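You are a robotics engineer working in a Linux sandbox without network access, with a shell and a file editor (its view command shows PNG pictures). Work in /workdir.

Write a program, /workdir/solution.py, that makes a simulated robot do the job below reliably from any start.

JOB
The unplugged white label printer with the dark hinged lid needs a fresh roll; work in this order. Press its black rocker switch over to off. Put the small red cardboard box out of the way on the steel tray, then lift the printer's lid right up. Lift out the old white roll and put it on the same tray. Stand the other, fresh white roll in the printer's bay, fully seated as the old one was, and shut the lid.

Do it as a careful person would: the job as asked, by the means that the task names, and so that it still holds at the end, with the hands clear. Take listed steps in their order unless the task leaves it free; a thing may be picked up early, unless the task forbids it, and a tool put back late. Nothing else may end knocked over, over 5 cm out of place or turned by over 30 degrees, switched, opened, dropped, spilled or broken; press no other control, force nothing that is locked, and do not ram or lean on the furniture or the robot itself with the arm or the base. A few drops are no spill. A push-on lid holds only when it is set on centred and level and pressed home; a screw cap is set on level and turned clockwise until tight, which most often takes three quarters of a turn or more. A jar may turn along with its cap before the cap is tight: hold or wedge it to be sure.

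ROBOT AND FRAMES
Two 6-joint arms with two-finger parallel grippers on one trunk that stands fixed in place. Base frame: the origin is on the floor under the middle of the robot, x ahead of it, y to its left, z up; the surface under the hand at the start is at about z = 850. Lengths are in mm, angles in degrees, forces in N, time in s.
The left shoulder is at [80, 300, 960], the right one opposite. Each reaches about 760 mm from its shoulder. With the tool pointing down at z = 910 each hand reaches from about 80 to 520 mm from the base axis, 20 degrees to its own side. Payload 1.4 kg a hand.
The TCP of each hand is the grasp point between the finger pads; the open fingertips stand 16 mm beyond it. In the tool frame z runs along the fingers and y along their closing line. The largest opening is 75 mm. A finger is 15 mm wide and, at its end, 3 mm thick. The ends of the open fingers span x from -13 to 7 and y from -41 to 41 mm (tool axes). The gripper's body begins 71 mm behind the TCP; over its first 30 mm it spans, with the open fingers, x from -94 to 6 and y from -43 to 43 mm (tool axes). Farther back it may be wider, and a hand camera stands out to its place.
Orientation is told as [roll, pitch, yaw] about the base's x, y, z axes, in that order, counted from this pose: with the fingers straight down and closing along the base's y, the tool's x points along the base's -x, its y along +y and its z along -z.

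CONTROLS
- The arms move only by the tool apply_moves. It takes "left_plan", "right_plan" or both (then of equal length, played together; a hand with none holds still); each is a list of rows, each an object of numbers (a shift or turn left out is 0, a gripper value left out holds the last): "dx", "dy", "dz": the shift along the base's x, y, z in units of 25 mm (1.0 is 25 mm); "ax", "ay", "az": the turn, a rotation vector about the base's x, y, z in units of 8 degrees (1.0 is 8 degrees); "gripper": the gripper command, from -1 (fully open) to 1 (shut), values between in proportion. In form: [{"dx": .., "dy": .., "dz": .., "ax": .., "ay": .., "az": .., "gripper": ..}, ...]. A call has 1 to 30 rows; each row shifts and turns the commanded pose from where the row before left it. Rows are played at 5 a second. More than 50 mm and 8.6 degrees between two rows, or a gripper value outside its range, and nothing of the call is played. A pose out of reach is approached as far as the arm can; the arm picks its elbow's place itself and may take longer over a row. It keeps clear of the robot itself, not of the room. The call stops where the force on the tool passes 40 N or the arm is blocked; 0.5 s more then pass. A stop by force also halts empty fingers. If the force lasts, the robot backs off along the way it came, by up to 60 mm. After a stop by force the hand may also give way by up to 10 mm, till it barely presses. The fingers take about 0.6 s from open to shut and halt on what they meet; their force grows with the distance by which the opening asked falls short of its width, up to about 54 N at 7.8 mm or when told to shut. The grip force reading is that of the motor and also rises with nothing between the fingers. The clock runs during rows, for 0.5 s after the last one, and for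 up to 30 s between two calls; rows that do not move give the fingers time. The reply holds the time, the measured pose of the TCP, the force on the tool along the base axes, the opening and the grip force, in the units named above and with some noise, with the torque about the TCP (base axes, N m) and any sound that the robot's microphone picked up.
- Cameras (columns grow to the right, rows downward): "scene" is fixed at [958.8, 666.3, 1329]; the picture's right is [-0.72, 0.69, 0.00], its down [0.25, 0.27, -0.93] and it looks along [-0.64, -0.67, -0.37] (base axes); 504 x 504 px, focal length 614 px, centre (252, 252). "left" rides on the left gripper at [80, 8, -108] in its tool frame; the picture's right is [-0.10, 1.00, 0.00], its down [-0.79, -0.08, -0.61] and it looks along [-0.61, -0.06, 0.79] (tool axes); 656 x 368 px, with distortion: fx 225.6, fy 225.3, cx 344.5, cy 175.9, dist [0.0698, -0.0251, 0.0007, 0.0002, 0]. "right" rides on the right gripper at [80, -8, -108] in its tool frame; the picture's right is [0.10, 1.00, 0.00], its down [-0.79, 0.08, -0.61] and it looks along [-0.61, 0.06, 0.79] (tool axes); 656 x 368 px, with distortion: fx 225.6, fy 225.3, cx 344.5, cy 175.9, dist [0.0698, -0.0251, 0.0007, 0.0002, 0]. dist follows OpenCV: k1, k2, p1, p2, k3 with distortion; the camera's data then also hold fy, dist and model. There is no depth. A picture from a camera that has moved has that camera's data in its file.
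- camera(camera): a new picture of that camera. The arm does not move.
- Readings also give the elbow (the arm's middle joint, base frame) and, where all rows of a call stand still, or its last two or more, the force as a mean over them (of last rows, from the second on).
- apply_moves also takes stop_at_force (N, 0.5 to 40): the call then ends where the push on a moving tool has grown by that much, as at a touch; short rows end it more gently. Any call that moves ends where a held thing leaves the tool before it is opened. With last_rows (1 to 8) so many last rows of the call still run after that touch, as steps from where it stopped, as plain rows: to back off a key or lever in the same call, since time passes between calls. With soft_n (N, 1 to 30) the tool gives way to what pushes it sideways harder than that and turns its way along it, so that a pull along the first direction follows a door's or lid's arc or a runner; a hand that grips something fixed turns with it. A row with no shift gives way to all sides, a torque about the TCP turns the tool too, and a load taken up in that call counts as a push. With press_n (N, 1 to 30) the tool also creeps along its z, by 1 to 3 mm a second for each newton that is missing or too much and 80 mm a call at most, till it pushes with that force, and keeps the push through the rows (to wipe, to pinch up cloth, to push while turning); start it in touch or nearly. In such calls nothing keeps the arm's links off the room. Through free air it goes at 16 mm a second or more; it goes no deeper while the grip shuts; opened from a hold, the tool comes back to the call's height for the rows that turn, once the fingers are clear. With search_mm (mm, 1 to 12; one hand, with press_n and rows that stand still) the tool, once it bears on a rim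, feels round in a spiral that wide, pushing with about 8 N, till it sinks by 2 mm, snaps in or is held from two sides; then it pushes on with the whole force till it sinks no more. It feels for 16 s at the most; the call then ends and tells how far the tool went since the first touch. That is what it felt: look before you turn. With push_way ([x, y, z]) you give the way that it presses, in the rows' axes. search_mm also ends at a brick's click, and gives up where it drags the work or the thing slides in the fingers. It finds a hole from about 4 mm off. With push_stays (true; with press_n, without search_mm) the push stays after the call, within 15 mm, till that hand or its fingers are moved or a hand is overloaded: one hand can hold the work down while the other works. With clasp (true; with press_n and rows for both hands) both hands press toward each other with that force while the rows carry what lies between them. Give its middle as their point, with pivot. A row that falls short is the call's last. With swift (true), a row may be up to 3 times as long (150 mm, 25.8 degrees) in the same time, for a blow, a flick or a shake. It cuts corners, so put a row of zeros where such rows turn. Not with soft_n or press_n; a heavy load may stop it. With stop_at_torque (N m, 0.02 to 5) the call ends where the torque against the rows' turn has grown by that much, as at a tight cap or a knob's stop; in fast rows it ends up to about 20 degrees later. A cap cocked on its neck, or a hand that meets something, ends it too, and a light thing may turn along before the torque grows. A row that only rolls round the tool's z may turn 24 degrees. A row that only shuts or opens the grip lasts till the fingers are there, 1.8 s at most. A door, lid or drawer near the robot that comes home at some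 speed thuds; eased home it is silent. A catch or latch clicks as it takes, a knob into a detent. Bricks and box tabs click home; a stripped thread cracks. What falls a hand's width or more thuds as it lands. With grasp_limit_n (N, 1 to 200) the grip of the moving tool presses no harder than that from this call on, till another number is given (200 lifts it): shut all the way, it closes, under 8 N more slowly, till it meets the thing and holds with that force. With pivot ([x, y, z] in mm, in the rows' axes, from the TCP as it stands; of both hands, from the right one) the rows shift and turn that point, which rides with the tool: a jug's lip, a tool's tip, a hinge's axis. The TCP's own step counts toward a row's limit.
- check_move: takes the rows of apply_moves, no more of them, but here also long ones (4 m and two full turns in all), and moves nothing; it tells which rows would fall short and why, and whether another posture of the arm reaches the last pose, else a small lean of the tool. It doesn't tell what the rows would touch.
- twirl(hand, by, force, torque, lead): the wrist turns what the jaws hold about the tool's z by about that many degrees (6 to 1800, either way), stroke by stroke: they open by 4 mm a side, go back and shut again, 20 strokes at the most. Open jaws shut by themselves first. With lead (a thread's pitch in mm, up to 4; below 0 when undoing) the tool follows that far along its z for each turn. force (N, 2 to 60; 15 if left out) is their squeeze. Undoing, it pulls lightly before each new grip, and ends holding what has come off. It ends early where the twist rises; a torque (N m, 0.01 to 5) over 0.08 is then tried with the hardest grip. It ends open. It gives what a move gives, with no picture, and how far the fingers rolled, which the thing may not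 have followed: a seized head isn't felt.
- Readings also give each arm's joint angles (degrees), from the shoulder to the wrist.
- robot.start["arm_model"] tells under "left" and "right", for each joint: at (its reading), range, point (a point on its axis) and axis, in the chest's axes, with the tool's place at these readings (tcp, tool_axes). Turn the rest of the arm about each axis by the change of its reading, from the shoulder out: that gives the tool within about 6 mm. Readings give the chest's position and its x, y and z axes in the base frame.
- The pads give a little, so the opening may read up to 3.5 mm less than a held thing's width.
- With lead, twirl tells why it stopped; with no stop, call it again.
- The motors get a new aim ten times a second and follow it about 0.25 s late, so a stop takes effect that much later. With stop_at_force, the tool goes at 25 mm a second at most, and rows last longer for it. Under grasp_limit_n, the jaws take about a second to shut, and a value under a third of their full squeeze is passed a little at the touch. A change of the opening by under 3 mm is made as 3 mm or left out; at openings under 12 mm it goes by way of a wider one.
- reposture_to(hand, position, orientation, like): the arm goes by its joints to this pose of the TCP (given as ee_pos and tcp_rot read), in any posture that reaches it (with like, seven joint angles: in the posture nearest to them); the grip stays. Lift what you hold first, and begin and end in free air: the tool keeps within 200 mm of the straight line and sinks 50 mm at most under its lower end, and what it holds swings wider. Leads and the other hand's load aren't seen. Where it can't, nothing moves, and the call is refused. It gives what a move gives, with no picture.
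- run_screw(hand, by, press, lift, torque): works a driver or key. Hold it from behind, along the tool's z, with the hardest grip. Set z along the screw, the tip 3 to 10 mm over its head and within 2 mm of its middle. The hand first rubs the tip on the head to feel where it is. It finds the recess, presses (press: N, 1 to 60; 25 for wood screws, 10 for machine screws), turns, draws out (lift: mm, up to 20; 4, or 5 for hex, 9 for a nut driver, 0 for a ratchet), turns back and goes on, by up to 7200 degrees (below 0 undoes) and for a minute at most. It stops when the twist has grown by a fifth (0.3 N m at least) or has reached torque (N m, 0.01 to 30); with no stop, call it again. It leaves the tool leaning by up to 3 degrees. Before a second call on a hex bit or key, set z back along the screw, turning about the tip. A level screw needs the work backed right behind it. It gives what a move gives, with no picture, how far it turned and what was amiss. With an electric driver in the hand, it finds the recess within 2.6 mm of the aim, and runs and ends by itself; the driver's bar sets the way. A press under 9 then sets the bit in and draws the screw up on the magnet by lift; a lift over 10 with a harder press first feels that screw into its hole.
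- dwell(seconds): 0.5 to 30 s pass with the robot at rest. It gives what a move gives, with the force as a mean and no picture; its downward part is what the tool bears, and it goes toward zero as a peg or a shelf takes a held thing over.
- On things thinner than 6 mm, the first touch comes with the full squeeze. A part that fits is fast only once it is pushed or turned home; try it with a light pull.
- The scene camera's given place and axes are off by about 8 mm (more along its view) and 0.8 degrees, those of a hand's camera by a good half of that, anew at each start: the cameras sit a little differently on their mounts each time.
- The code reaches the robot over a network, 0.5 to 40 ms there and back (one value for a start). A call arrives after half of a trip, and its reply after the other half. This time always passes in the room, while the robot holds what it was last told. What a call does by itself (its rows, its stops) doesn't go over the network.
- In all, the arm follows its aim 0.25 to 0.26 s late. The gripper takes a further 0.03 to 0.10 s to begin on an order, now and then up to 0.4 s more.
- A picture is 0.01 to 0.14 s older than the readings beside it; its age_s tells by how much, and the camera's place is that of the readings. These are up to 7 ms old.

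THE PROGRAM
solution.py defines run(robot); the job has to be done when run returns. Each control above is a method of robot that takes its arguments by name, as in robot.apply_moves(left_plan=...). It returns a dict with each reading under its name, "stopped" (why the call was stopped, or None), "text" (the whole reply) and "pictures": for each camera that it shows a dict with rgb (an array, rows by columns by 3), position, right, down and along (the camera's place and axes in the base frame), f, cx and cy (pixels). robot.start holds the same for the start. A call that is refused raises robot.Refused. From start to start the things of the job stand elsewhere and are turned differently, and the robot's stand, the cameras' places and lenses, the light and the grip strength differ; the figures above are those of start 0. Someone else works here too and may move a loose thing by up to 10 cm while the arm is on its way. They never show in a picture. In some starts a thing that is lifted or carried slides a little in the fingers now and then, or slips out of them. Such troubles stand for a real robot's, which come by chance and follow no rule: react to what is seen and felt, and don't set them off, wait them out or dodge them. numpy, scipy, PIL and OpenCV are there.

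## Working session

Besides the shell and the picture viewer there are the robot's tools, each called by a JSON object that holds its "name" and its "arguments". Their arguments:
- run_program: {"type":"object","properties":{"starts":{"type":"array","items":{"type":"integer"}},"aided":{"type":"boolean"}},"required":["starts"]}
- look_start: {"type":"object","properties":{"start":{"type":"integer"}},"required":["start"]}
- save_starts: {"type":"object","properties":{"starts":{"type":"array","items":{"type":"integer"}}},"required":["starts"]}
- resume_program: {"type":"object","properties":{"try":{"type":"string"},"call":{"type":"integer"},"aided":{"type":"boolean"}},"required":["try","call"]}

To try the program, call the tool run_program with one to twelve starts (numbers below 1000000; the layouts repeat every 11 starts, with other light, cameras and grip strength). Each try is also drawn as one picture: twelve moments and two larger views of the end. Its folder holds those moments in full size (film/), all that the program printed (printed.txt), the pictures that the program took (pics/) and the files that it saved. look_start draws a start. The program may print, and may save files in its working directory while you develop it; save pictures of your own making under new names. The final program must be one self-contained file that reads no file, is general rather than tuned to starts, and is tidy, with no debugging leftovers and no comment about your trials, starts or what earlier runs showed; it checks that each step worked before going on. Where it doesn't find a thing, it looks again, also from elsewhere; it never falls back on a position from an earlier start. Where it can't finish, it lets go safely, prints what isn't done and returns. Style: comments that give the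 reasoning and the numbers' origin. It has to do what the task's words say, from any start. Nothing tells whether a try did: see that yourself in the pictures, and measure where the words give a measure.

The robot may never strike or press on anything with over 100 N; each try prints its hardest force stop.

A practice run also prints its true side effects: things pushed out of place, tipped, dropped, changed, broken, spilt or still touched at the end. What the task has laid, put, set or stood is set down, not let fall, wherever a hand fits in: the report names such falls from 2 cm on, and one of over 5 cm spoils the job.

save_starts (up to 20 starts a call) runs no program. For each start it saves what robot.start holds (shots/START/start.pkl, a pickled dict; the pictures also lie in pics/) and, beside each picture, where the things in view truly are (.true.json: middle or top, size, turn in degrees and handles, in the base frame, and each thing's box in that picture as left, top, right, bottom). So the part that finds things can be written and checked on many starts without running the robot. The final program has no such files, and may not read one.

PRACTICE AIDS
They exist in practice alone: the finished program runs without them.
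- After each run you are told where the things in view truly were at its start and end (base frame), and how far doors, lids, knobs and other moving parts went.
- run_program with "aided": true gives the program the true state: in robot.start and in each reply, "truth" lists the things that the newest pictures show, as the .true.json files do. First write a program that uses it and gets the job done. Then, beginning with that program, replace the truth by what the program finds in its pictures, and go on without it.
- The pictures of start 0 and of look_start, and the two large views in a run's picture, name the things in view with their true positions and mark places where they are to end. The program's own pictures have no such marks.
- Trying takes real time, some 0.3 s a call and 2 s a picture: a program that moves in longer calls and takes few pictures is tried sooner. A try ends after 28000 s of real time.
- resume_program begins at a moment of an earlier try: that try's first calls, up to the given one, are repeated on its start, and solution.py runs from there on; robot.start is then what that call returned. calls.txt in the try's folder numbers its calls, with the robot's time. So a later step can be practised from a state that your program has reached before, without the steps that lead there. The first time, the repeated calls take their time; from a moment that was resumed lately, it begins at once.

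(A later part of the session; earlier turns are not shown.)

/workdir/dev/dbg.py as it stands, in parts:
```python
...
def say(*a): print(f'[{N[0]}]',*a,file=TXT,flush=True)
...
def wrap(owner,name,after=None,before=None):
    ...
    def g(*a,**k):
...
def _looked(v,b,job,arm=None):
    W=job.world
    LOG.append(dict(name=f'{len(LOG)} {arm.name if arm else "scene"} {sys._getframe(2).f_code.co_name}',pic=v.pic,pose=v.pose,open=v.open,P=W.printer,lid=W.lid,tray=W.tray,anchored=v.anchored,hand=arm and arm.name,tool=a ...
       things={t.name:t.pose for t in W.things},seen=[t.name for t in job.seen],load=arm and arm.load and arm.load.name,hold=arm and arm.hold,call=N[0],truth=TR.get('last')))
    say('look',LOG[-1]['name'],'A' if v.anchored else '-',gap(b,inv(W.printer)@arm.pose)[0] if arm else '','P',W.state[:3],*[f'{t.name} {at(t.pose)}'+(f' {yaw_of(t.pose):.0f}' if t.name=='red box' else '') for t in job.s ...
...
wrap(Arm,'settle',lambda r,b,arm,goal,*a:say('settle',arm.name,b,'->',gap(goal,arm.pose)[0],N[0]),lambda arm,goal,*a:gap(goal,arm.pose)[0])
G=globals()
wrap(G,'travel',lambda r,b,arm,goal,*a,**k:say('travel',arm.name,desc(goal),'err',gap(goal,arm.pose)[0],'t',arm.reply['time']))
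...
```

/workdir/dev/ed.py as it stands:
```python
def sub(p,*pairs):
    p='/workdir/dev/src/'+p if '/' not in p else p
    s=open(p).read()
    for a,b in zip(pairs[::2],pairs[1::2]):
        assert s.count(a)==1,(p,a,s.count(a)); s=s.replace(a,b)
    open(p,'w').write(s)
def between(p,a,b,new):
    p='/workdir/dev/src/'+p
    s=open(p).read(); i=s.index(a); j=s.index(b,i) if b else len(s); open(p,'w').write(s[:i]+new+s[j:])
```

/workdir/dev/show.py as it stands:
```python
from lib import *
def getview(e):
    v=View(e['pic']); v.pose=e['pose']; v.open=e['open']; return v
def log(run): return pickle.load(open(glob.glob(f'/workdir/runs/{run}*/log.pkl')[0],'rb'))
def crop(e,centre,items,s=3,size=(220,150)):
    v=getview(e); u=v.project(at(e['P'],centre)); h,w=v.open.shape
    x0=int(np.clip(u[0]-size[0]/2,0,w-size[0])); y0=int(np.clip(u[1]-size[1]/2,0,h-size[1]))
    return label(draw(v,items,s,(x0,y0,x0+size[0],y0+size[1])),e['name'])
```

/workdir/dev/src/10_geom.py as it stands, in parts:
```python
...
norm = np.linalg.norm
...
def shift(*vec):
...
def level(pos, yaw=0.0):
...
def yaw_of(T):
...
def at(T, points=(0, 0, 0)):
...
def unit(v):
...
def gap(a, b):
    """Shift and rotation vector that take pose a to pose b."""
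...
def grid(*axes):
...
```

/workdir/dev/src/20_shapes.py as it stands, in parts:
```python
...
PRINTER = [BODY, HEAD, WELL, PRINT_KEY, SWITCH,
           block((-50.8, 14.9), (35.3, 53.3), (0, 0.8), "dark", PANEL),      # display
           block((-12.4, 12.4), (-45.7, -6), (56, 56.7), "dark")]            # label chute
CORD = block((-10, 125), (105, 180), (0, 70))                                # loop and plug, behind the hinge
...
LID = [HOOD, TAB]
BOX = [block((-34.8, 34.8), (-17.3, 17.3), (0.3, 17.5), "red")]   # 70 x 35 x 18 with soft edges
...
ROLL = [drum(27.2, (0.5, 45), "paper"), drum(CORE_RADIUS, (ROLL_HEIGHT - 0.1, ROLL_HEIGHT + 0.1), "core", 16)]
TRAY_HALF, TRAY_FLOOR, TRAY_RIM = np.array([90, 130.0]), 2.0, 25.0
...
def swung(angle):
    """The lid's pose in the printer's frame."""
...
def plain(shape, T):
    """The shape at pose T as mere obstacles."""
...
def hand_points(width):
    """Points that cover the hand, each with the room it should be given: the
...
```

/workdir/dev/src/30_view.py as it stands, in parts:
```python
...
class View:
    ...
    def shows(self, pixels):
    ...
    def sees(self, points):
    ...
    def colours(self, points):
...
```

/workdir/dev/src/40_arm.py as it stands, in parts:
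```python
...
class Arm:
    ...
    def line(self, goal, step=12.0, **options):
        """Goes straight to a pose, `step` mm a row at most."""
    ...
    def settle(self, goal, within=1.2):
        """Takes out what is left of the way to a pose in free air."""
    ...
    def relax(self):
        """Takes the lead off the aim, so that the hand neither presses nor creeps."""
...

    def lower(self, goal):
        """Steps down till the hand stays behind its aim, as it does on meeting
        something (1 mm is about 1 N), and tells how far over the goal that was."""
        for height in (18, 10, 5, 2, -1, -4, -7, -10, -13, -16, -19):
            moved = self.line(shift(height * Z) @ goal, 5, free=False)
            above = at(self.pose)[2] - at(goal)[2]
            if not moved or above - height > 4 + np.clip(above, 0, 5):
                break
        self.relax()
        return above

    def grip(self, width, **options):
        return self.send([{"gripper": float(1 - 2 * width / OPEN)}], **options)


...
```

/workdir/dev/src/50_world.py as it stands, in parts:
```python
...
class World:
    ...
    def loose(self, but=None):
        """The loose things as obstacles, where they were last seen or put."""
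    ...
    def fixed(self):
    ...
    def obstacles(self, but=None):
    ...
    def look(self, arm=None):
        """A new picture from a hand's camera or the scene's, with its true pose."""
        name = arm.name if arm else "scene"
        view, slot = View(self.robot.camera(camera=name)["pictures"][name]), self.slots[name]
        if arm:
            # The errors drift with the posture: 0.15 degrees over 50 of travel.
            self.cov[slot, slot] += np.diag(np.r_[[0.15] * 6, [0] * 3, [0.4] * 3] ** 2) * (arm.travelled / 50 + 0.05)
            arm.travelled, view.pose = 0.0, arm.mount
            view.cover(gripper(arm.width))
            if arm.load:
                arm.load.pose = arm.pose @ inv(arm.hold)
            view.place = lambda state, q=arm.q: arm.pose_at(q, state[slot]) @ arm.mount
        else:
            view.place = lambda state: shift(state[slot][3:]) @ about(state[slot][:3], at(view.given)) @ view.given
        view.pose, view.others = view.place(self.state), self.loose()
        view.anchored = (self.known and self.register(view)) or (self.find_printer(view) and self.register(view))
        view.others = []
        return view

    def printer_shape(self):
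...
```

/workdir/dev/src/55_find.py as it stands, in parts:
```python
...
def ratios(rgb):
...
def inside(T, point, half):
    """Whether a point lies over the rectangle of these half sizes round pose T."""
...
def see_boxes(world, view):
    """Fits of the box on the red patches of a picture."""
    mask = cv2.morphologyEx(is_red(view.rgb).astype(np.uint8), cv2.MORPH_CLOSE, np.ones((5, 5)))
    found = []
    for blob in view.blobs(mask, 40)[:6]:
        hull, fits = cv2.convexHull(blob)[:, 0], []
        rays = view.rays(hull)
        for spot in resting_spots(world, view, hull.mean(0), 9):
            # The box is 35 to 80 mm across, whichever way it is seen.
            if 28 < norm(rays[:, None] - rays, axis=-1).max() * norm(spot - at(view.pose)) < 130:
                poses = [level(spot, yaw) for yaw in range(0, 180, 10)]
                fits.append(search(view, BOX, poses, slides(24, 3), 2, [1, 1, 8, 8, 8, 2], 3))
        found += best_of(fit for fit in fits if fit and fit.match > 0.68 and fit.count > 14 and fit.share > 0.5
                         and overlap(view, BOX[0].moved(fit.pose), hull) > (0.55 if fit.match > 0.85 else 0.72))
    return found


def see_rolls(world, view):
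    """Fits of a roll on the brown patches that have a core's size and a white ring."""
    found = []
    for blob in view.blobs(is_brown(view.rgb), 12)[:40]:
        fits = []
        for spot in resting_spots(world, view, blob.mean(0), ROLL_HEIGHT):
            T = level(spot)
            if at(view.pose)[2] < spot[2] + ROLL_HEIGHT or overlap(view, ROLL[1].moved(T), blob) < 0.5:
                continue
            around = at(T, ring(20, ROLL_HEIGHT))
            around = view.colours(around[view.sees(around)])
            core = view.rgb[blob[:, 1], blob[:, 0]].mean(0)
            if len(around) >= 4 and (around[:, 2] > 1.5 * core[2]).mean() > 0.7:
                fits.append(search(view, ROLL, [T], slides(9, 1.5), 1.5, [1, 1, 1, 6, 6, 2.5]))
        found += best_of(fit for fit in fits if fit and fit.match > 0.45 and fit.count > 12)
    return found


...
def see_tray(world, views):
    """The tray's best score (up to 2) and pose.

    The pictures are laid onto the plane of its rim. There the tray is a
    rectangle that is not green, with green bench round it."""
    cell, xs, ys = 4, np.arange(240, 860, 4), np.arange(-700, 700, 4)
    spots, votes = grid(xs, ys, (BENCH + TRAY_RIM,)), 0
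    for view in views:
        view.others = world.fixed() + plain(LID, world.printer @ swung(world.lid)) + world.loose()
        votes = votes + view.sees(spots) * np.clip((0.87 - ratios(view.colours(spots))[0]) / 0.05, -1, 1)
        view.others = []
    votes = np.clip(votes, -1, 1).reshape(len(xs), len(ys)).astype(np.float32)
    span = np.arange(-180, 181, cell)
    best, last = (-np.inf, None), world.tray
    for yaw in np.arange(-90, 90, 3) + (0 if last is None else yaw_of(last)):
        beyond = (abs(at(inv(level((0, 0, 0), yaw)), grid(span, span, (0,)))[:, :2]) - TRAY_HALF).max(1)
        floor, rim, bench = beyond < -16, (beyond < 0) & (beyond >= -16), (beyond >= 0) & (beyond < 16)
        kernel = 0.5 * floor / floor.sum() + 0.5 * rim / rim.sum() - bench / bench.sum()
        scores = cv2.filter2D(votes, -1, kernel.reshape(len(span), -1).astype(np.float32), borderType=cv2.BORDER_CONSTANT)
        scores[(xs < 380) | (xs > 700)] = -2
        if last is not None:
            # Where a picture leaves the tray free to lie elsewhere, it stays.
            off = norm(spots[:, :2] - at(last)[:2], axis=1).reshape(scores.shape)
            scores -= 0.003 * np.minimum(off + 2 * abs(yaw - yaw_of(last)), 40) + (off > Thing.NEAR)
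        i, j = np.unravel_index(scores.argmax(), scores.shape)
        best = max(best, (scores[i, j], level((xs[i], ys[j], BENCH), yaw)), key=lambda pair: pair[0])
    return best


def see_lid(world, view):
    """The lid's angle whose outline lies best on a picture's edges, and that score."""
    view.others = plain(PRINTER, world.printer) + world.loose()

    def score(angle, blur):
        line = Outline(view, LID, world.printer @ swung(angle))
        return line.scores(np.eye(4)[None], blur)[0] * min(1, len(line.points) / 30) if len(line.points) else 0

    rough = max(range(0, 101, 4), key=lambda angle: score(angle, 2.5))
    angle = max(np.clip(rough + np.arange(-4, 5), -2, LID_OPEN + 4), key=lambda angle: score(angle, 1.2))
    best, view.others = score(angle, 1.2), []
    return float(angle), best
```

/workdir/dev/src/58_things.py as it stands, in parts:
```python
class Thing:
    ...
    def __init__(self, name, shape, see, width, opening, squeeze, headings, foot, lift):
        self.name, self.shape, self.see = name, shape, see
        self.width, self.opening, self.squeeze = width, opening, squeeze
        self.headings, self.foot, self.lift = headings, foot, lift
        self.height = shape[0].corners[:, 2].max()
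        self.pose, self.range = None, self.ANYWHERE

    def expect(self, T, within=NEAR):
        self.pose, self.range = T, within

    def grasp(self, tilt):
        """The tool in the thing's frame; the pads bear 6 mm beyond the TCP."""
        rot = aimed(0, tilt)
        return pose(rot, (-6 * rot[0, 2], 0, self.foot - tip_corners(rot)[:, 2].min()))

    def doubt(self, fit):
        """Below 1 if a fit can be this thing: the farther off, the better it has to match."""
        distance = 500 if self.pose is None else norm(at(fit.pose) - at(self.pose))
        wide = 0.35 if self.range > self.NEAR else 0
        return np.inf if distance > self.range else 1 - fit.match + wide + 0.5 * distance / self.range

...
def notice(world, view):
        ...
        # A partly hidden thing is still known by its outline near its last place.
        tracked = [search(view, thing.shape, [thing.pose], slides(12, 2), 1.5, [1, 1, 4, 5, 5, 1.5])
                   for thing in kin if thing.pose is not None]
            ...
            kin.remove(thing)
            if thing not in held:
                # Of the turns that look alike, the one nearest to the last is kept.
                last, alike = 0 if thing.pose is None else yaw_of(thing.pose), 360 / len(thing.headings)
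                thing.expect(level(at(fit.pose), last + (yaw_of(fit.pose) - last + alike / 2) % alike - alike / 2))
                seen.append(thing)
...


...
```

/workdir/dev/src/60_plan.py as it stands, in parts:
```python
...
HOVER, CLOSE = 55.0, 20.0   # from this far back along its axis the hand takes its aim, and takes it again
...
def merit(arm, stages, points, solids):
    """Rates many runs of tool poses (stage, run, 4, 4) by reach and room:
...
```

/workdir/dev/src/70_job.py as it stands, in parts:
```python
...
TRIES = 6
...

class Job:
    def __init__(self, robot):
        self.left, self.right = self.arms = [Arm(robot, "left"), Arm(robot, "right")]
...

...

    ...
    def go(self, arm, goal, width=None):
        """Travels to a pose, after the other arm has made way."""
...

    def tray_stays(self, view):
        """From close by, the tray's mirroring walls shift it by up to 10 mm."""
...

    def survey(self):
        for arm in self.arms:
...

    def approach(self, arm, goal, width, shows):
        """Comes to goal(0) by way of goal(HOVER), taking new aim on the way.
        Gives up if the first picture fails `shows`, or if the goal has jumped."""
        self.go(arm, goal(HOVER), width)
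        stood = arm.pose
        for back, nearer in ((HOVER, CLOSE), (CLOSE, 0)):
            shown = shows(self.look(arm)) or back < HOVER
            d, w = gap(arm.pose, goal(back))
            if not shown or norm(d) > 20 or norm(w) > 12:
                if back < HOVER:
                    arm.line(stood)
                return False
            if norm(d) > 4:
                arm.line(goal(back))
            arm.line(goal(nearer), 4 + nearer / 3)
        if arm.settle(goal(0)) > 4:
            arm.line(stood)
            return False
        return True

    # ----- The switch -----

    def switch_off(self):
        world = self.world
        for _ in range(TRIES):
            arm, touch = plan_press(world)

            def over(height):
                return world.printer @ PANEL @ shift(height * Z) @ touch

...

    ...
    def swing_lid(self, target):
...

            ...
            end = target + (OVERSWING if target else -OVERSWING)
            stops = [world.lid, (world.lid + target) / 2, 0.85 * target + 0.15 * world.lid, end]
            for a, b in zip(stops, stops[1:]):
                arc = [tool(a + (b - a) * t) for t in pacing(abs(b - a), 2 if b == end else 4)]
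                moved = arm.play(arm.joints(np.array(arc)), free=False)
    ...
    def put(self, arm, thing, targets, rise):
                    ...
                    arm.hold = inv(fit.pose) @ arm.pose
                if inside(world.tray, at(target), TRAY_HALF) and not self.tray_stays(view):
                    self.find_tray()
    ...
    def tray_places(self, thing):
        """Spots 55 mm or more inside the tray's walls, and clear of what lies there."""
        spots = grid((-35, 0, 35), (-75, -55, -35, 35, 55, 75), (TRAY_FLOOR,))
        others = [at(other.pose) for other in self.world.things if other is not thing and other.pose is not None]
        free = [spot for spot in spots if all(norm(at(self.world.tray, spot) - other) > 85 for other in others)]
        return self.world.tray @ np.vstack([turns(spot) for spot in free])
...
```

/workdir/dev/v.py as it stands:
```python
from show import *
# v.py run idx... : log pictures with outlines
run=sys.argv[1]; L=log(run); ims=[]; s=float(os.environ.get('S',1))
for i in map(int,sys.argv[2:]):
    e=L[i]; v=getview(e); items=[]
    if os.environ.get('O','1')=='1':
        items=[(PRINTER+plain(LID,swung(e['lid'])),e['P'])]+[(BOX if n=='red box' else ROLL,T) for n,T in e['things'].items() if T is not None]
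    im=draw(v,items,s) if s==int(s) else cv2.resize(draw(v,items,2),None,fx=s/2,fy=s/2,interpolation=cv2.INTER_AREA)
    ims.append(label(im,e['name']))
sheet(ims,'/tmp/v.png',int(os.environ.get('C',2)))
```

{"name": "run_program", "arguments": {"starts": [3,6]}}

```text
start 3: the program ran to its end; ended at 281 s after 155 calls; force stops 0; side effects: none; picture: runs/009_start3/film.png
truly, at the start (base frame, mm): label printer power switch middle [562.0, -177.0, 888.0], turned to 7.0 degrees (shut -7.0, open 7.0); spare parts box middle [530.0, -28.0, 984.0], turned -41.0 degrees; steel tray middle [509.0, 250.0, 862.0], turned 153.0 degrees; label printer lid middle [520.0, -37.0, 959.0], turned to -0.0 degrees (shut 0.0, open 100.0); label roll middle [557.0, -283.0, 873.0], turned -164.0 degrees; label roll bay top [520.0, -35.0, 909.0], turned 0.0 degrees; label printer print key middle [528.0, -183.0, 882.0], slid to -0.0 (shut 0.0, open 3.0); label printer middle [520.0, -90.0, 890.0], turned 0.0 degrees; label printer cord middle [544.0, 59.0, 888.0]; green-capped vial middle [706.0, -294.0, 869.0], turned -105.0 degrees; tablet dish middle [705.0, 330.0, 857.0], turned -90.0 degrees; label drawer middle [674.0, -290.0, 721.0], slid to 0.0 (shut 0.0, open 458.0); vial drawer middle [674.0, 270.0, 721.0], slid to 0.0 (shut 0.0, open 458.0); red vial rack middle [720.0, -350.0, 858.0], turned -90.0 degrees; label printer plug middle [620.0, 60.0, 872.0], turned -89.0 degrees; crimp-top vial middle [706.0, -178.0, 869.0], turned -90.0 degrees
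truly, at the end (base frame, mm): label printer power switch middle [562.0, -177.0, 888.0], turned to -7.0 degrees (shut -7.0, open 7.0); spare parts box middle [468.0, 235.0, 861.0], turned -7.0 degrees; steel tray middle [509.0, 250.0, 862.0], turned 153.0 degrees; label printer lid middle [520.0, -37.0, 959.0], turned to -0.0 degrees (shut 0.0, open 100.0); label roll middle [506.0, 316.0, 875.0], turned -7.0 degrees; label roll bay top [520.0, -35.0, 909.0], turned 0.0 degrees; label printer print key middle [528.0, -183.0, 882.0], slid to -0.0 (shut 0.0, open 3.0); label printer middle [520.0, -90.0, 890.0], turned 0.0 degrees; label printer cord middle [544.0, 59.0, 888.0]; green-capped vial middle [706.0, -294.0, 869.0], turned -105.0 degrees; label printer plug middle [620.0, 60.0, 872.0], turned -89.0 degrees; green-capped vial middle [706.0, -322.0, 869.0], turned -81.0 degrees; green-capped vial middle [706.0, -350.0, 869.0], turned -94.0 degrees; tablet dish middle [705.0, 330.0, 857.0], turned -90.0 degrees; green-capped vial middle [706.0, -378.0, 869.0], turned -99.0 degrees; yellow-capped vial middle [706.0, -406.0, 869.0], turned -86.0 degrees
truly, parts that move: label printer power switch turns from -7 (shut) to 7 (open) degrees: 7 at the start, -7 to 7 on the way, -7 at the end; label printer lid turns from 0 (shut) to 100 (open) degrees: -0 at the start, -0 to 100 on the way, -0 at the end; label printer print key slides from 0 (shut) to 3 (open) mm: -0 at the start, -0 to -0 on the way, -0 at the end; label drawer slides from 0 (shut) to 458 (open) mm: 0 at the start, 0 to 0 on the way, 0 at the end; vial drawer slides from 0 (shut) to 458 (open) mm: 0 at the start, 0 to 0 on the way, 0 at the end; filter drawer slides from 0 (shut) to 458 (open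) mm: 0 at the start, 0 to 0 on the way, 0 at the end; analytical balance tare button slides from 0 (shut) to 2 (open) mm: -0 at the start, -0 to -0 on the way, -0 at the end
Done: the printer is off and shut, with the fresh roll in it.

start 6: the program ran to its end; ended at 378 s after 174 calls; force stops 0; side effects: none; picture: runs/009_start6/film.png
truly, at the start (base frame, mm): label printer power switch middle [612.0, -177.0, 888.0], turned to 7.0 degrees (shut -7.0, open 7.0); spare parts box middle [582.0, -20.0, 984.0], turned -46.0 degrees; steel tray middle [555.0, 207.0, 862.0], turned -92.0 degrees; label printer lid middle [570.0, -37.0, 959.0], turned to -0.0 degrees (shut 0.0, open 100.0); label roll middle [586.0, -273.0, 873.0], turned 126.0 degrees; label roll bay top [570.0, -35.0, 909.0], turned 0.0 degrees; label printer print key middle [578.0, -183.0, 882.0], slid to -0.0 (shut 0.0, open 3.0); label printer middle [570.0, -90.0, 890.0], turned 0.0 degrees; label printer cord middle [594.0, 58.0, 890.0]; tablet middle [748.0, 316.0, 857.0], turned -46.0 degrees; tablet middle [748.0, 342.0, 857.0], turned 53.0 degrees; tablet dish middle [755.0, 330.0, 857.0], turned -90.0 degrees; green-capped vial middle [756.0, -294.0, 869.0], turned -105.0 degrees; label printer plug middle [670.0, 60.0, 872.0], turned -89.0 degrees; vial drawer middle [724.0, 270.0, 721.0], slid to 0.0 (shut 0.0, open 458.0); tablet middle [762.0, 329.0, 857.0], turned 36.0 degrees
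truly, at the end (base frame, mm): label printer power switch middle [612.0, -177.0, 888.0], turned to -7.0 degrees (shut -7.0, open 7.0); spare parts box middle [524.0, 212.0, 861.0], turned -11.0 degrees; steel tray middle [555.0, 207.0, 862.0], turned -92.0 degrees; label printer lid middle [570.0, -37.0, 959.0], turned to -0.0 degrees (shut 0.0, open 100.0); label roll middle [632.0, 169.0, 875.0], turned -10.0 degrees; label roll bay top [570.0, -35.0, 909.0], turned 0.0 degrees; label printer print key middle [578.0, -183.0, 882.0], slid to -0.0 (shut 0.0, open 3.0); label printer middle [570.0, -90.0, 890.0], turned 0.0 degrees; label printer cord middle [594.0, 58.0, 890.0]; label printer plug middle [670.0, 60.0, 872.0], turned -89.0 degrees; green-capped vial middle [756.0, -294.0, 869.0], turned -105.0 degrees; tablet middle [748.0, 316.0, 857.0], turned -46.0 degrees; green-capped vial middle [756.0, -322.0, 869.0], turned -81.0 degrees; tablet middle [748.0, 342.0, 857.0], turned 53.0 degrees; green-capped vial middle [756.0, -350.0, 869.0], turned -94.0 degrees; green-capped vial middle [756.0, -378.0, 869.0], turned -99.0 degrees
truly, parts that move: label printer power switch turns from -7 (shut) to 7 (open) degrees: 7 at the start, -7 to 7 on the way, -7 at the end; label printer lid turns from 0 (shut) to 100 (open) degrees: -0 at the start, -0 to 100 on the way, -0 at the end; label printer print key slides from 0 (shut) to 3 (open) mm: -0 at the start, -0 to -0 on the way, -0 at the end; vial drawer slides from 0 (shut) to 458 (open) mm: 0 at the start, 0 to 0 on the way, 0 at the end; label drawer slides from 0 (shut) to 458 (open) mm: 0 at the start, 0 to 0 on the way, 0 at the end
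Done: the printer is off and shut, with the fresh roll in it.
```

```bash
cd /workdir; grep -v "lookouts" runs/009_start6/trace.txt | cut -c1-170 | sed -n '8,200p'
```

```text
[15] == approach True
[18]   reply right None ['heard: click'] w 0.0 F [ 0.4 -1.   3.4] [ 618.5 -178.2  909.3] h50 t50 r44
[20] look 5 right switch_off A [0.4 0.3 1.4] P [575.2 -87.8   0.3] fresh roll [ 591.9 -272.4  850.4]
[20]   rocker -6.534908213870817
[20] == switch_off None
[21] travel right [ 350. -300. 1030.] h0 t15 r0 err [2.  2.1 2.2] t 35.6
[23] plan red box left [580.4  -8.7 993.5] h-45 t50 r0 None
[24] travel left [ 550.9   21.3 1049.3] h-45 t50 r0 err [ 2.1 -1.5  5.2] t 48.0
[25] look 8 left approach - [0. 0. 0.] P [575.  -88.2   0.2] red box [584.5 -32.8 975.7] -45 fresh roll [ 599.  -320.9  849.2]
[25] == approach False
[25] == pick False
[25] plan red box left [580.9 -29.2 993.6] h-45 t58 r0 0
[26] travel left [ 548.     3.8 1068.2] h-45 t58 r0 err [-0.7  1.5 -5. ] t 58.5
[27] look 9 left approach - [0. 0. 0.] P [575.  -88.2   0.2] fresh roll [ 602.  -327.   848.2]
[27] == approach False
[27] == pick False
[28] travel left [ 350.  300. 1030.] h0 t15 r0 err [-1.1 -0.7 -0.2] t 63.6
[30] plan red box left [581.   -9.8 993.7] h-46 t50 r-0 None
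[31] travel left [ 551.8   20.6 1049.6] h-46 t50 r-0 err [ 1.9 -1.6  1. ] t 77.3
[32] look 12 left approach - [0. 0. 0.] P [574.7 -88.6   0.1]
[32] == approach False
[32] == pick False
[33] travel left [ 350.  300. 1030.] h0 t15 r0 err [-1.4  0.9 -0.4] t 82.3
[35] plan red box left [580.6  -9.6 993.7] h-45 t50 r0 None
[36] travel left [ 551.    20.3 1049.5] h-45 t50 r0 err [-0.3 -1.6  2.3] t 96.4
[37] look 15 left approach - [0. 0. 0.] P [574.6 -88.8   0.1] fresh roll [ 600.2 -323.9  849.3]
[37] == approach False
[37] == pick False
[38] travel left [ 350.  300. 1030.] h0 t15 r0 err [-2.8  0.1 -2.1] t 101.4
[40] plan red box left [580.3  -8.9 993.4] h-46 t50 r0 None
[41] travel left [ 551.1   21.4 1049.3] h-46 t50 r0 err [2.3 0.7 0.6] t 114.9
[42] look 18 left approach - [0. 0. 0.] P [574.5 -89.    0.1]
[42] == approach False
[42] == pick False
[43] travel left [ 350.  300. 1030.] h0 t15 r0 err [-1.   0.3 -1.6] t 119.8
[45] plan red box left [580.6  -9.3 993.4] h-46 t50 r-0 None
[46] travel left [ 551.3   21.  1049.2] h-46 t50 r-0 err [ 0.2 -1.1  2.6] t 132.9
[47] look 21 left approach A [ 6.7  8.8 -5.6] P [571.  -89.5   0.3] red box [581.1 -18.  974.6] -47 fresh roll [ 588.9 -283.7  849.6]
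[50] look 22 left approach A [ 1.  -0.3  0.1] P [570.  -89.    0.3] fresh roll [ 590.1 -290.7  848.3]
[52] settle left [-0.2  0.2  0.5] -> [-0.2  0.2  0.5] 52
[52] == approach True
[54] grip left 0 34.2 [-0.4 -0.1 -1.1]
[55] settle left [-0.3  0.2 -2.3] -> [-0.3  0.2 -2.3] 55
[55] == pick True
[56] travel left [512.1 216.8 891.9] h-10 t50 r0 err [-0.5 -0.2  0.4] t 152.1
[57] look 23 left put A [2.  0.2 3.3] P [570.1 -89.3   0.3]
[57]   load 0.93 41 [ 2.1 -0.1 -0.2] [ 0.3 -1.2 -0.4]
[57]   tray 0.67 [552. 208. 850.] -93
[59] settle left [ 3.2 -0.4  3.3] -> [ 0.  -0.4 -0.4] 59
[67] lower left -0.4 [ 5.2 -0.5 -0.1] [0.1 0.9 0.4]
[68] grip left 62 62.2 [-0.5 -1.1 -0.3]
[70] look 24 left let_go A [-0.4 -0.2  0.1] P [570.2 -89.3   0.3] red box [523.  214.4 852.7] -11
[70] == put True
[70] == bring None
[71] travel left [ 350.  300. 1030.] h0 t15 r0 err [-0.5 -1.6  0.5] t 174.7
[72] travel right [ 498.2 -106.2  961.1] h15 t80 r90 err [-0.6 -1.  -4.9] t 181.5
[73] look 25 right approach A [-3.9 -0.7  2.1] P [570.2 -89.3   0.3]
[73]   lid 1.0 0.76
[76] look 26 right approach A [-0.1  0.4 -0.6] P [570.3 -89.3   0.3]
[76]   lid 1.0 0.71
[78] settle right [0.4 0.1 1.7] -> [-0.3  0.2 -1.1] 78
[78] == approach True
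[79] grip right 14.0 14.1 [0.4 0.1 0.7]
[81] look 27 right swing_lid A [-0.7  0.8 -1.7] P [570.3 -89.1   0.3] old roll [573.2 -34.6 910. ] fresh roll [ 589.3 -277.4  848.3]
[83] look 28 right swing_lid - [0. 0. 0.] P [570.3 -89.1   0.3] old roll [574.  -35.4 909.3]
[86] grip right 28.0 28.0 [-0.7 -1.2  2.7]
[88] look 29 right swing_lid - [0. 0. 0.] P [570.3 -89.1   0.3]
[88]   lid 100.0 0.87
[88] == swing_lid None
[89] travel right [ 350. -300. 1030.] h0 t15 r0 err [-1.9  0.6 -0.2] t 214.9
[91] plan old roll left [564.3 -32.9 949.1] h10 t58 r-0 None
[92] travel left [ 518.3  -41.  1023.7] h10 t58 r-0 err [ 2.2  3.8 -1.4] t 224.7
[93] look 32 left approach A [-2.4 -3.2 -1. ] P [570.6 -89.1   0.2] old roll [572.5 -32.5 909.5] fresh roll [ 592.1 -277.5  848.8]
[96] look 33 left approach A [2.4 2.  0.8] P [570.4 -88.9   0.2]
[100] settle left [-1.2  0.7 -1.1] -> [ 0.7  0.4 -0.6] 100
[100] == approach True
[102] grip left 0 52.8 [-0.   0.1 -0. ]
[103] settle left [ 0.  -0.6 -3.8] -> [ 0.  -0.6 -3.8] 103
[103] == pick True
[105] travel left [625.3 253.5 928.6] h-50 t58 r-1 err [-1.9  1.2 -1.7] t 250.9
[106] look 34 left put A [1.7 2.3 1.2] P [570.4 -89.    0.2]
[106]   load 0.81 53 [ 0.3 -2.   0.4] [ 0.   1.  -0.1]
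[106]   tray 0.56 [612. 212. 850.] -96
[107] travel left [ 350.  300. 1030.] h0 t15 r0 err [ 5.2 -1.8  2.5] t 257.0
[110]   tray 1.05 [556. 208. 850.] -90
[111] travel left [627.5 247.  928.1] h-40 t59 r0 err [-1.1  2.9 -2.4] t 264.6
[112] look 38 left put A [0.5 0.1 0.2] P [570.1 -88.8   0.3] red box [523.6 217.1 852.8] -11
[112]   load 0.7 46 [ 0.1 -0.1  0. ] [-0.2 -0.1 -0.1]
[112]   tray 0.59 [632. 208. 850.] -93
[113] travel left [ 350.  300. 1030.] h0 t15 r0 err [ 3.2 -2.7  1.4] t 270.7
[116]   tray 1.06 [556. 208. 850.] -90
[117] travel left [625.8 173.7 928.1] h1 t59 r1 err [-1.9  1.4 -3.8] t 277.8
[118] look 42 left put - [0. 0. 0.] P [570.1 -88.8   0.3] red box [523.4 215.6 852.5] -11
[118]   load 0.71 46 [-0.9  0.4  0.3] [ 0.1 -0.3 -0. ]
[118]   tray 0.6 [556. 208. 850.] -90
[119] settle left [-3.1  1.6 -3.6] -> [-0.4 -0.2 -0.6] 119
[127] lower left 0.9 [ 3.6 -0.5  1.6] [-1.7  0.8 -0.8]
[128] grip left 70 69.8 [ 0.3 -0.1  0.3]
[130] look 43 left let_go - [0. 0. 0.] P [570.1 -88.8   0.3] old roll [638.1 172.7 852.2]
[130] == put True
[130] == bring None
[131] travel left [ 350.  300. 1030.] h0 t15 r0 err [ 1.  -0.7  3.4] t 299.0
[132] plan fresh roll right [ 584.2 -271.3  890.7] h5 t46 r0 None
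[133] travel right [ 544.8 -274.8  937.2] h5 t46 r0 err [-0.3 -0.3 -2.1] t 304.5
[134] look 45 right approach A [-0.6  1.3 -0.8] P [570.1 -88.7   0.3] fresh roll [ 587.7 -272.8  850.4]
[137] look 46 right approach A [ 0.1  0.2 -0.6] P [570.1 -88.7   0.3] fresh roll [ 587.7 -272.5  850.8]
[139] settle right [ 1.2 -0.9  1.9] -> [0.4 1.  0.2] 139
[139] == approach True
[141] grip right 0 53.0 [ 0.1 -0.1  0.9]
[143] settle right [-2.3 -0.1 -7.5] -> [-0.1 -0.6  1.6] 143
[143] == pick True
[144] travel right [566.9 -35.3 983.2] h26 t46 r0 err [-0.5 -0.3 -2.2] t 321.9
[145] look 47 right put A [-0.1  0.  -0.1] P [570.1 -88.7   0.2]
[145]   load 0.74 55 [-1.  -0.3  0.7] [ 0.5 -0.8 -0.1]
[146] settle right [-2.1 -1.  -1.6] -> [ 0.3  0.2 -0.9] 146
[154] lower right 1.3 [5.8 2.8 2.8] [-1.7 -0.8 -2.5]
[155] grip right 70 69.9 [0.3 0.2 0.3]
[157] look 48 right let_go A [-0.2 -0.   0.1] P [570.1 -88.7   0.2] fresh roll [577.6 -28.9 909.8]
[157] == put True
[157] == bring None
[158] travel right [ 495.8   62.4 1038.9] h-11 t82 r-12 err [ 0.4 -2.6  3. ] t 344.0
[159] look 49 right approach - [0. 0. 0.] P [570.1 -88.7   0.2]
[159]   lid 99.0 0.77
[161] look 50 right approach - [0. 0. 0.] P [570.1 -88.7   0.2]
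[161]   lid 99.0 0.77
[163] settle right [1.1 0.7 0.9] -> [ 0.2  0.  -0.6] 163
[163] == approach True
[164] grip right 14.0 14.9 [-0.4 -0.5 -1.2]
[166] look 51 right swing_lid - [0. 0. 0.] P [570.1 -88.7   0.2] fresh roll [582.2 -34.1 909.5]
[168] look 52 right swing_lid A [0.5 0.3 0.3] P [570.1 -88.6   0.2]
[169]   reply right None ['heard: thud'] w 15.0 F [-0.1  1.1  2.8] [548.7 -91.8 947.9] h11 t82 r95
[171] grip right 28.0 27.8 [-0.2  0.6 -0. ]
[173] look 53 right swing_lid A [-0.4  0.4 -0.2] P [570.  -88.6   0.2]
[173]   lid 1.0 0.74
[173] == swing_lid None
[174] travel right [ 350. -300. 1030.] h0 t15 r0 err [ 1.1 -0.6 -1.8] t 378.4
```

View /workdir/runs/009_start6/film.png

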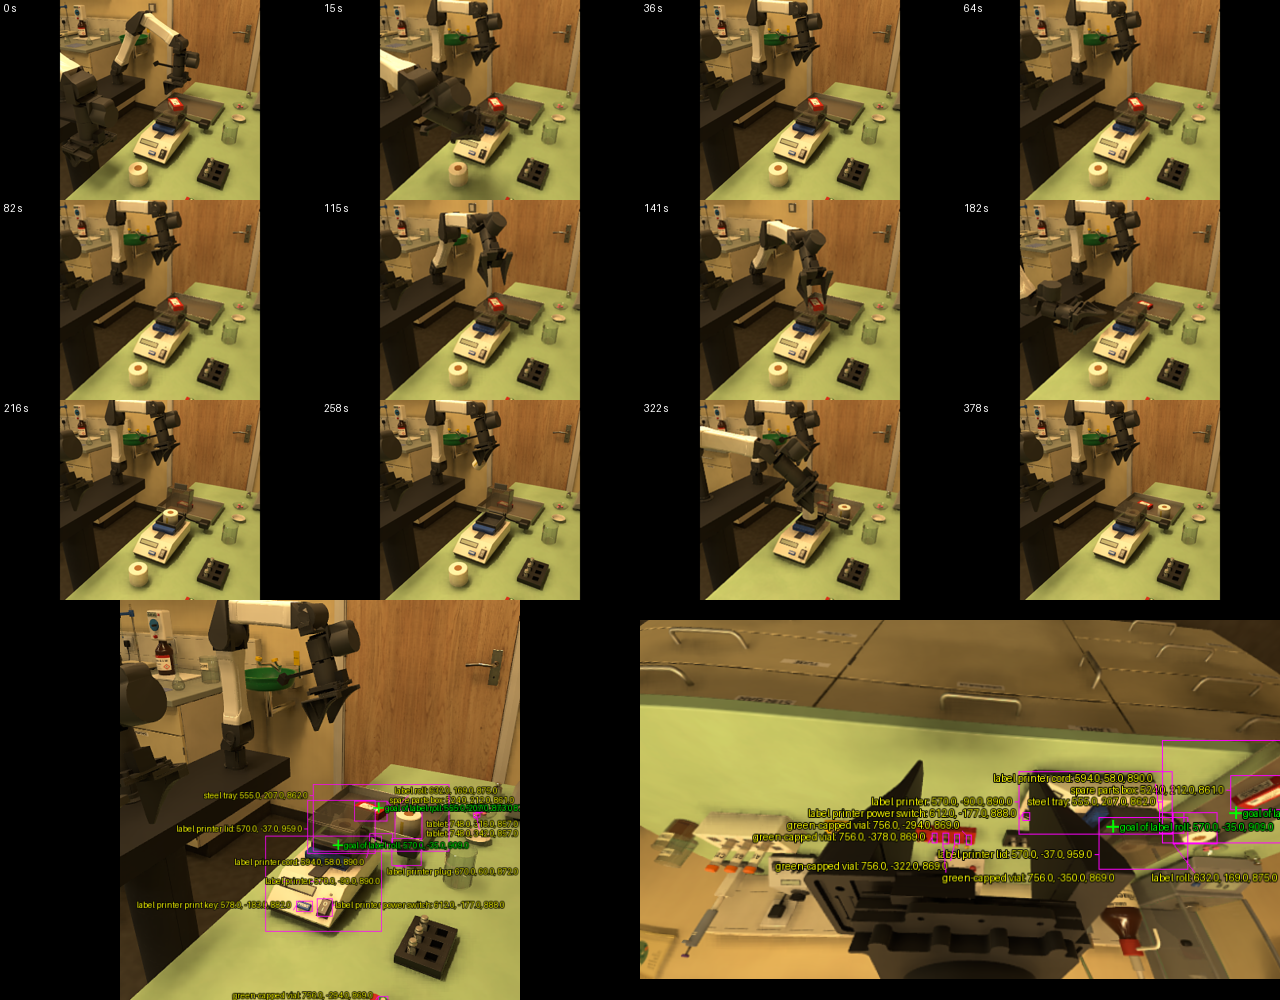

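```bash
cd /workdir; head -8 runs/009_start6/trace.txt | cut -c1-170; cd dev; python v.py 009_start6 2 8 9 21
```

```text
[3] travel left [ 350.  300. 1030.] h0 t15 r0 err [-2.   0.1  0.4] t 5.5
[4] travel right [ 350. -300. 1030.] h0 t15 r0 err [ 2.2 -1.9  0.8] t 7.3
[5] look 0 right lookouts A [-570.8   85.9    5.1] P [567.3 -81.2   1.8] fresh roll [ 590.5 -263.9  850.3]
[6] look 1 scene lookouts A  P [566.1 -83.3   0.1] red box [575.2  -7.8 974.7] -46 fresh roll [ 582.3 -267.7  850. ]
[7] look 2 left lookouts A [-8.7  1.8 -4.8] P [567.3 -85.2  -0. ]
[7]   tray 1.16 [552. 216. 850.] -90
[8] travel right [ 608.3 -210.2  960.6] h50 t50 r45 err [1.  1.8 6. ] t 15.4
[9] look 3 right approach A [-6.6  5.  -4.6] P [575.2 -86.7  -0. ] fresh roll [ 592.3 -271.2  850.1]
```

View /tmp/v.png

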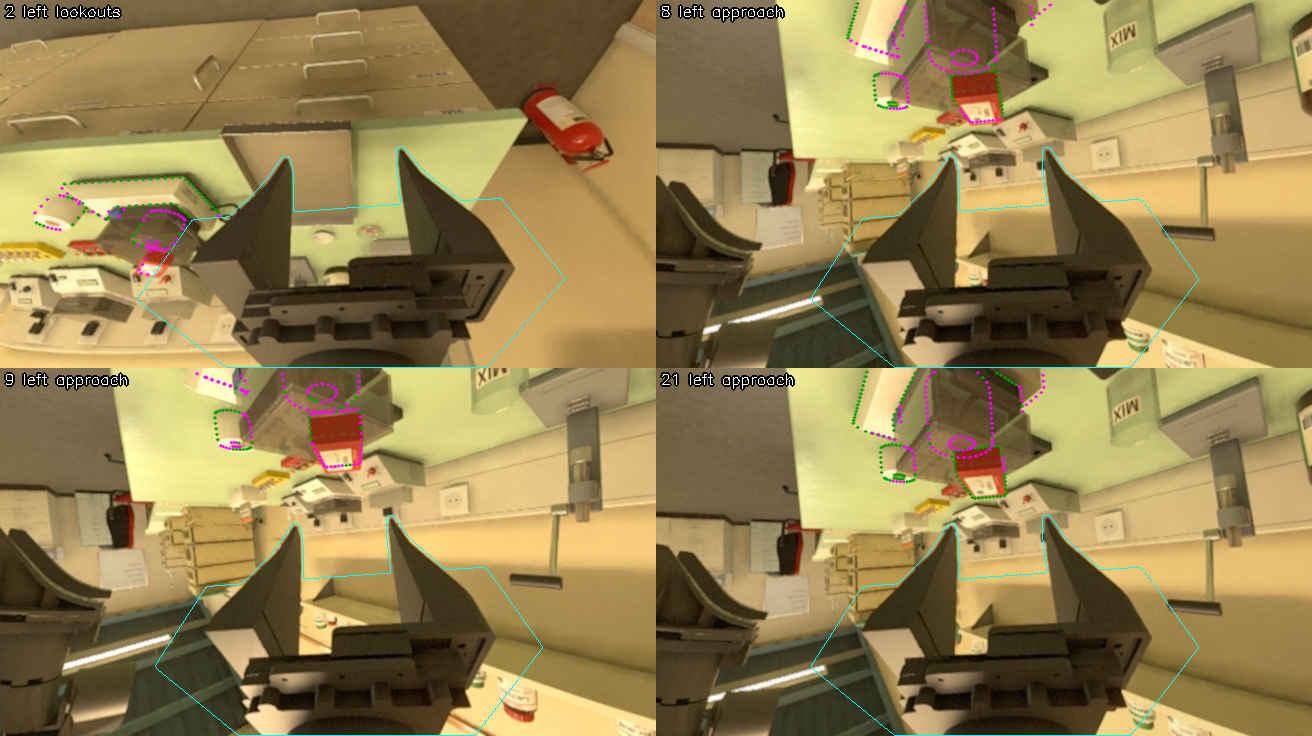

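```bash
cd /workdir/dev; cat > /tmp/z.py <<'EOF'
import sys; sys.path.insert(0,'/workdir/dev')
from c2 import *
for run in ('009_start6','009_start3','008'):
  for e in log(run):
    if ' put' not in e['name'] or e['load']=='fresh roll': continue
    v=getview(e); v.others=plain(PRINTER+LID,e['P'])[:-2]+plain(LID,e['P']@swung(e['lid']))+[p for n,T in e['things'].items() for p in plain((BOX if n=='red box' else ROLL)[:1],T)]
    out=[]
    for d in ((0,0),(8,8),(-8,-8),(40,0),(-40,0),(0,40),(0,-40),(80,0),(-80,0),(0,80),(0,-80)):
        cells=at(shift(*d,0)@e['tray'],grid(np.arange(-75,76,10),np.arange(-115,116,10),(TRAY_RIM,))); g=ratios(v.colours(cells[v.sees(cells)]))[0]>.9
        out.append(f'{g.sum()}/{len(g)}')
    print(run,e['name'],*out)
EOF
python /tmp/z.py; grep -E "lower|reply|==|tray|lid" ../runs/009_start3/trace.txt | cut -c1-150 | grep -v look
```

```text
009_start6 23 left put 0/256 2/250 0/266 3/220 0/269 58/279 36/254 6/195 0/236 102/319 70/281
009_start6 34 left put 6/234 6/233 7/234 13/263 6/213 18/206 25/251 32/273 6/158 25/162 48/291
009_start6 38 left put 6/226 5/225 7/230 10/247 6/197 29/200 26/241 26/264 6/137 44/169 47/269
009_start6 42 left put 0/177 0/180 0/172 10/210 0/139 25/169 32/188 37/239 0/78 47/155 50/186
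009_start3 12 left put 0/284 4/280 0/286 24/263 33/309 20/293 33/265 43/255 40/256 46/288 59/269
009_start3 22 left put 6/241 7/247 5/232 41/244 19/200 49/264 31/234 81/233 17/134 114/287 49/243
008 11 left put 0/281 6/276 0/283 27/254 32/307 22/293 37/257 38/245 52/260 37/287 54/259
008 12 left put 0/275 7/271 0/279 13/240 43/304 30/291 24/256 34/230 53/263 54/287 47/245
[7]   tray 1.51 [508. 252. 850.] -27
[18] == approach False
[25] == approach True
[26]   reply right None ['heard: click'] w 0.0 F [-0.8 -0.1  2. ] [ 558.9 -179.8  911.6] h50 t35 r45
[28] == switch_off None
[37] == approach True
[40] == pick True
[42]   tray 0.84 [500. 252. 850.] -27
[52] lower left -1.1 [ 2.9 -0.9 -0.5] [-0.1  0.  -0.9]
[55] == put True
[55] == bring None
[58]   lid 0.0 0.72
[61]   lid 1.0 0.58
[66] == approach True
[76]   lid 98.0 0.74
[76] == swing_lid None
[88] == approach True
[92] == pick True
[95]   tray 0.82 [504. 256. 850.] -27
[107] lower left 0.6 [ 3.2 -0.5  1.4] [ 0.4 -0.1 -1.8]
[110] == put True
[110] == bring None
[117] == approach True
[121] == pick True
[135] lower right 1.8 [5.  2.9 3.4] [ 3.   1.2 -0.1]
[138] == put True
[138] == bring None
[140]   lid 98.0 0.74
[143]   lid 98.0 0.77
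[144] == approach True
[150]   reply right None ['heard: thud'] w 14.8 F [-0.1 -0.1  3.5] [499.3 -95.  946.8] h21 t83 r95
[154]   lid 0.0 0.7
[154] == swing_lid None
```

```bash
cd /workdir; sed -n '8,16p' runs/009_start3/trace.txt | cut -c1-170; cd dev; python - <<'EOF'
from ed import *
between('40_arm.py','    def lower(','    def grip(','''    def lower(self, goal):
        """Steps down till the hand stays behind its aim, as it does on meeting
        something (1 mm is about 1 N), and tells how far over the goal that was.
        Pressing makes the soft arm skid outward, so it is then drawn back."""
        for height in (18, 10, 5, 2, -1, -4, -7, -10, -13, -16, -19):
            moved = self.line(shift(height * Z) @ goal, 5, free=False)
            above = at(self.pose)[2] - at(goal)[2]
            if not moved or above - height > 2.5 + np.clip(above, 0, 6):
                break
        self.line(shift((above - 0.5) * Z) @ goal, 4, free=False)
        self.relax()
        return above

''')
sub('55_find.py','def see_lid(','''def tray_stays(world, view):
    """Whether a picture shows no bench within the tray's rim. Up to 7 of these
    points look green when it is in place, 17 or more when it is 40 mm off."""
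    points = at(world.tray, grid(range(-75, 76, 10), range(-115, 116, 10), (TRAY_RIM,)))
    view.others = plain(world.printer_shape(), world.printer) + world.loose()
    green, view.others = ratios(view.colours(points[view.sees(points)]))[0] > 0.9, []
    return green.sum() < 15


def see_lid(''',
'[1, 1, 8, 8, 8, 2], 3))','[1, 1, 8, 8, 8, view.sway], 3))','[1, 1, 1, 6, 6, 2.5]))','[1, 1, 1, 6, 6, view.sway]))',
'''        view.others = world.fixed() + plain(LID, world.printer @ swung(world.lid)) + world.loose()
''','''        view.others = plain(world.printer_shape() + [CORD], world.printer) + world.loose()
''')
between('55_find.py','    best, last = (-np.inf','        beyond =','''    best = (-np.inf, None)
    for yaw in range(0, 180, 3):
''')
between('55_find.py','        if last is not None:','        i, j = np.unravel','')
sub('50_world.py','''        view.others = []
        return view
''','''        view.sway = 2.0 if view.anchored else 5.0   # how far off, in mm, the camera's height may be
        view.others = []
        return view
''')
sub('58_things.py','[1, 1, 4, 5, 5, 1.5])','[1, 1, 4, 5, 5, view.sway])')
between('58_things.py','            if thing not in held:','    view.others = []\n    return seen','''            if thing not in held:
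                thing.update(fit, view)
                seen.append(thing)
''')
sub('58_things.py','''    def expect(self, T, within=NEAR):
        self.pose, self.range = T, within
''','''    def expect(self, T, within=NEAR):
        self.pose, self.range, self.blur = T, within, np.inf

    def update(self, fit, view):
        """Takes a fit's pose, unless a better picture has told much the same."""
        sight = at(view.pose) - at(fit.pose, self.height * Z)
        blur = 0.006 * view.sway * norm(sight) / unit(sight)[2]   # 0.7 degrees or more, along the bench
        if norm(sight) < 260 or blur < 1.2 * self.blur or norm(at(fit.pose) - at(self.pose)) > blur + self.blur:
            # Of the turns that look alike, the one nearest to the last is kept.
            last, alike = 0 if self.pose is None else yaw_of(self.pose), 360 / len(self.headings)
            self.expect(level(at(fit.pose), last + (yaw_of(fit.pose) - last + alike / 2) % alike - alike / 2))
            self.blur = blur
''','        self.pose, self.range = None, self.ANYWHERE\n','        self.expect(None, self.ANYWHERE)\n')
between('70_job.py','    def tray_stays(','    def survey(','')
between('70_job.py','    def approach(','    # ----- The switch','''    def approach(self, arm, goal, width, shows):
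        """Comes to goal(0) by way of goal(HOVER), taking new aim on the way.
        Gives up if the picture from there fails `shows`, or if the goal has jumped."""
        # From farther back the printer is in full view, which tells the arm's error in much the same posture.
        far = shift(unit(goal(HOVER)[:3, 2] * (1, 1, 0)) * -75 + 10 * Z) @ goal(HOVER)
        if norm(gap(arm.pose, goal(HOVER))[0]) > 60 and merit(arm, far[None, None], hand_points(width), self.world.obstacles()) > 0.6:
            self.go(arm, far, width)
            before = goal(0)
            self.look(arm)
            if jumped(before, goal(0)):
                return False
        self.go(arm, goal(HOVER), width)
        stood = arm.pose
        for back, nearer in ((HOVER, CLOSE), (CLOSE, 0)):
            shown = shows(self.look(arm)) or back < HOVER
            if not shown or jumped(arm.pose, goal(back)):
                if back < HOVER:
                    arm.line(stood)
                return False
            if norm(gap(arm.pose, goal(back))[0]) > 4:
                arm.line(goal(back))
            arm.line(goal(nearer), 4 + nearer / 3)
        if arm.settle(goal(0)) > 4:
            arm.line(stood)
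            return False
        return True

''')
sub('70_job.py','''class Job:
''','''def jumped(a, b):
    """Whether two poses differ by more than the errors of aim explain."""
    d, w = gap(a, b)
    return norm(d) > 20 or norm(w) > 12


class Job:
''','''            stops = [world.lid, (world.lid + target) / 2, 0.85 * target + 0.15 * world.lid, end]
''','''            stops = [world.lid, (world.lid + target) / 2, 0.92 * target + 0.08 * world.lid, end]
''','2 if b == end else 4)]','0.8 if b == end else 4)]   # eased home',
'''        for _ in range(TRIES):
            poses = targets()
''','''        for attempt in range(TRIES):
            poses = targets()
''','''inside(world.tray, at(target), TRAY_HALF) and not self.tray_stays(view):''','''attempt < 2 and inside(world.tray, at(target), TRAY_HALF) and not tray_stays(world, view):''',
'grid((-35, 0, 35), (-75, -55, -35, 35, 55, 75), (TRAY_FLOOR,))','grid((-34, 0, 34), (-72, -45, 45, 72), (TRAY_FLOOR,))','> 85 for other','> 75 for other')
sub('/workdir/dev/dbg.py','G=globals()','''def _line(r,b,arm,goal,*a,**k):
    if sys._getframe(2).f_code.co_name=='lower': say('     step',gap(goal,arm.pose)[0],arm.force)
wrap(Arm,'line',_line)
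def _pre(W,arm=None): TR['pre']=dict(state=W.state.copy(),cov=W.cov.copy(),q=arm and arm.q,travelled=arm and arm.travelled,mount=arm and arm.mount,loose=[t.pose for t in W.things])
wrap(World,'look',None,_pre)
G=globals()''',"truth=TR.get('last')","truth=TR.get('last'),pre=TR['pre']")
EOF
sed -i 's/grid((-35,0,35),(-75,-55,-35,35,55,75),(2,))/grid((-34,0,34),(-72,-45,45,72),(2,))/; s/>85 for o/>75 for o/' /tmp/t_plan.py
./mk.sh dbg.py; python /tmp/t_plan.py | grep -E "box|old"
```

```text
[9] look 3 right approach A [ 5.5 -4.7  0.8] P [514.6 -88.8   0.4] fresh roll [ 553.1 -283.4  850.5]
[12] look 4 right approach A [ 0.4  0.2 -2. ] P [513.9 -88.7   0.4] fresh roll [ 552.6 -283.2  850.5]
[17] settle right [-0.7  0.5 -1.7] -> [-2.2  0.4 -3.7] 17
[18] == approach False
[19] travel right [ 558.2 -211.5  962. ] h50 t35 r45 err [-0.9  0.2  5.8] t 31.7
[20] look 5 right approach A [-0.4  0.3 -0.1] P [513.9 -88.8   0.4] fresh roll [ 552.7 -283.4  850. ]
[23] look 6 right approach A [0.2 0.5 0.8] P [513.9 -88.9   0.4] fresh roll [ 552.4 -283.9  850.6]
[25] settle right [-1.  -0.2 -1.5] -> [-0.2 -0.  -0.8] 25
[25] == approach True
    red box left h-69 t46 r0 1.03 ->  h5 t46 r0 1.08
    old left h10 t46 r-0 1.02 ->  h-5 t46 r0 1.11
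    red box right h59 t46 r0 1.04 ->  h45 t46 r-0 1.08
    old left h10 t46 r-0 1.01 ->  h5 t46 r-0 1.12
    red box right h23 t30 r0 1.07 ->  h49 t30 r-0 1.09
    old right h25 t50 r-0 1.05 ->  h44 t50 r-0 1.10
    red box left h-41 t46 r0 1.06 ->  h-7 t46 r0 1.08
    old left h10 t54 r-0 1.01 ->  h3 t54 r0 1.12
    red box right h74 t50 r-0 0.58 ->  h30 t50 r-0 0.84
    old right h25 t58 r-0 1.04 ->  h45 t58 r0 0.85
    red box right h33 t34 r0 1.07 ->  h55 t34 r0 1.08
    old left h5 t58 r0 0.51 ->  h-40 t58 r-0 1.03
    red box left h-46 t50 r0 0.37 ->  h-12 t50 r0 0.84
    old left h5 t58 r0 0.52 ->  h-47 t58 r0 1.01
    red box right h73 t46 r0 1.03 ->  h79 t46 r0 0.95
    old left h10 t42 r-0 1.02 ->  h-1 t42 r-0 1.12
    red box right h66 t38 r-0 1.04 -> stop h-170 t38 r0 -7.35
    red box left h10 t42 r-0 1.02 ->  h-6 t42 r0 1.09
    old left h10 t42 r-0 1.02 ->  h4 t42 r-0 1.12
    red box left h-71 t54 r-0 0.77 -> stop h-40 t54 r-0 1.05
    red box left h-40 t46 r-0 1.06 ->  h0 t46 r0 1.09
    old right h30 t50 r0 1.05 ->  h30 t50 r0 1.06
    red box right h82 t58 r0 0.28 -> stop h0 t58 r0 1.02
    red box left h0 t46 r0 1.03 ->  h-9 t46 r0 1.09
    old left h10 t46 r-0 1.02 ->  h11 t46 r-0 1.12
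```

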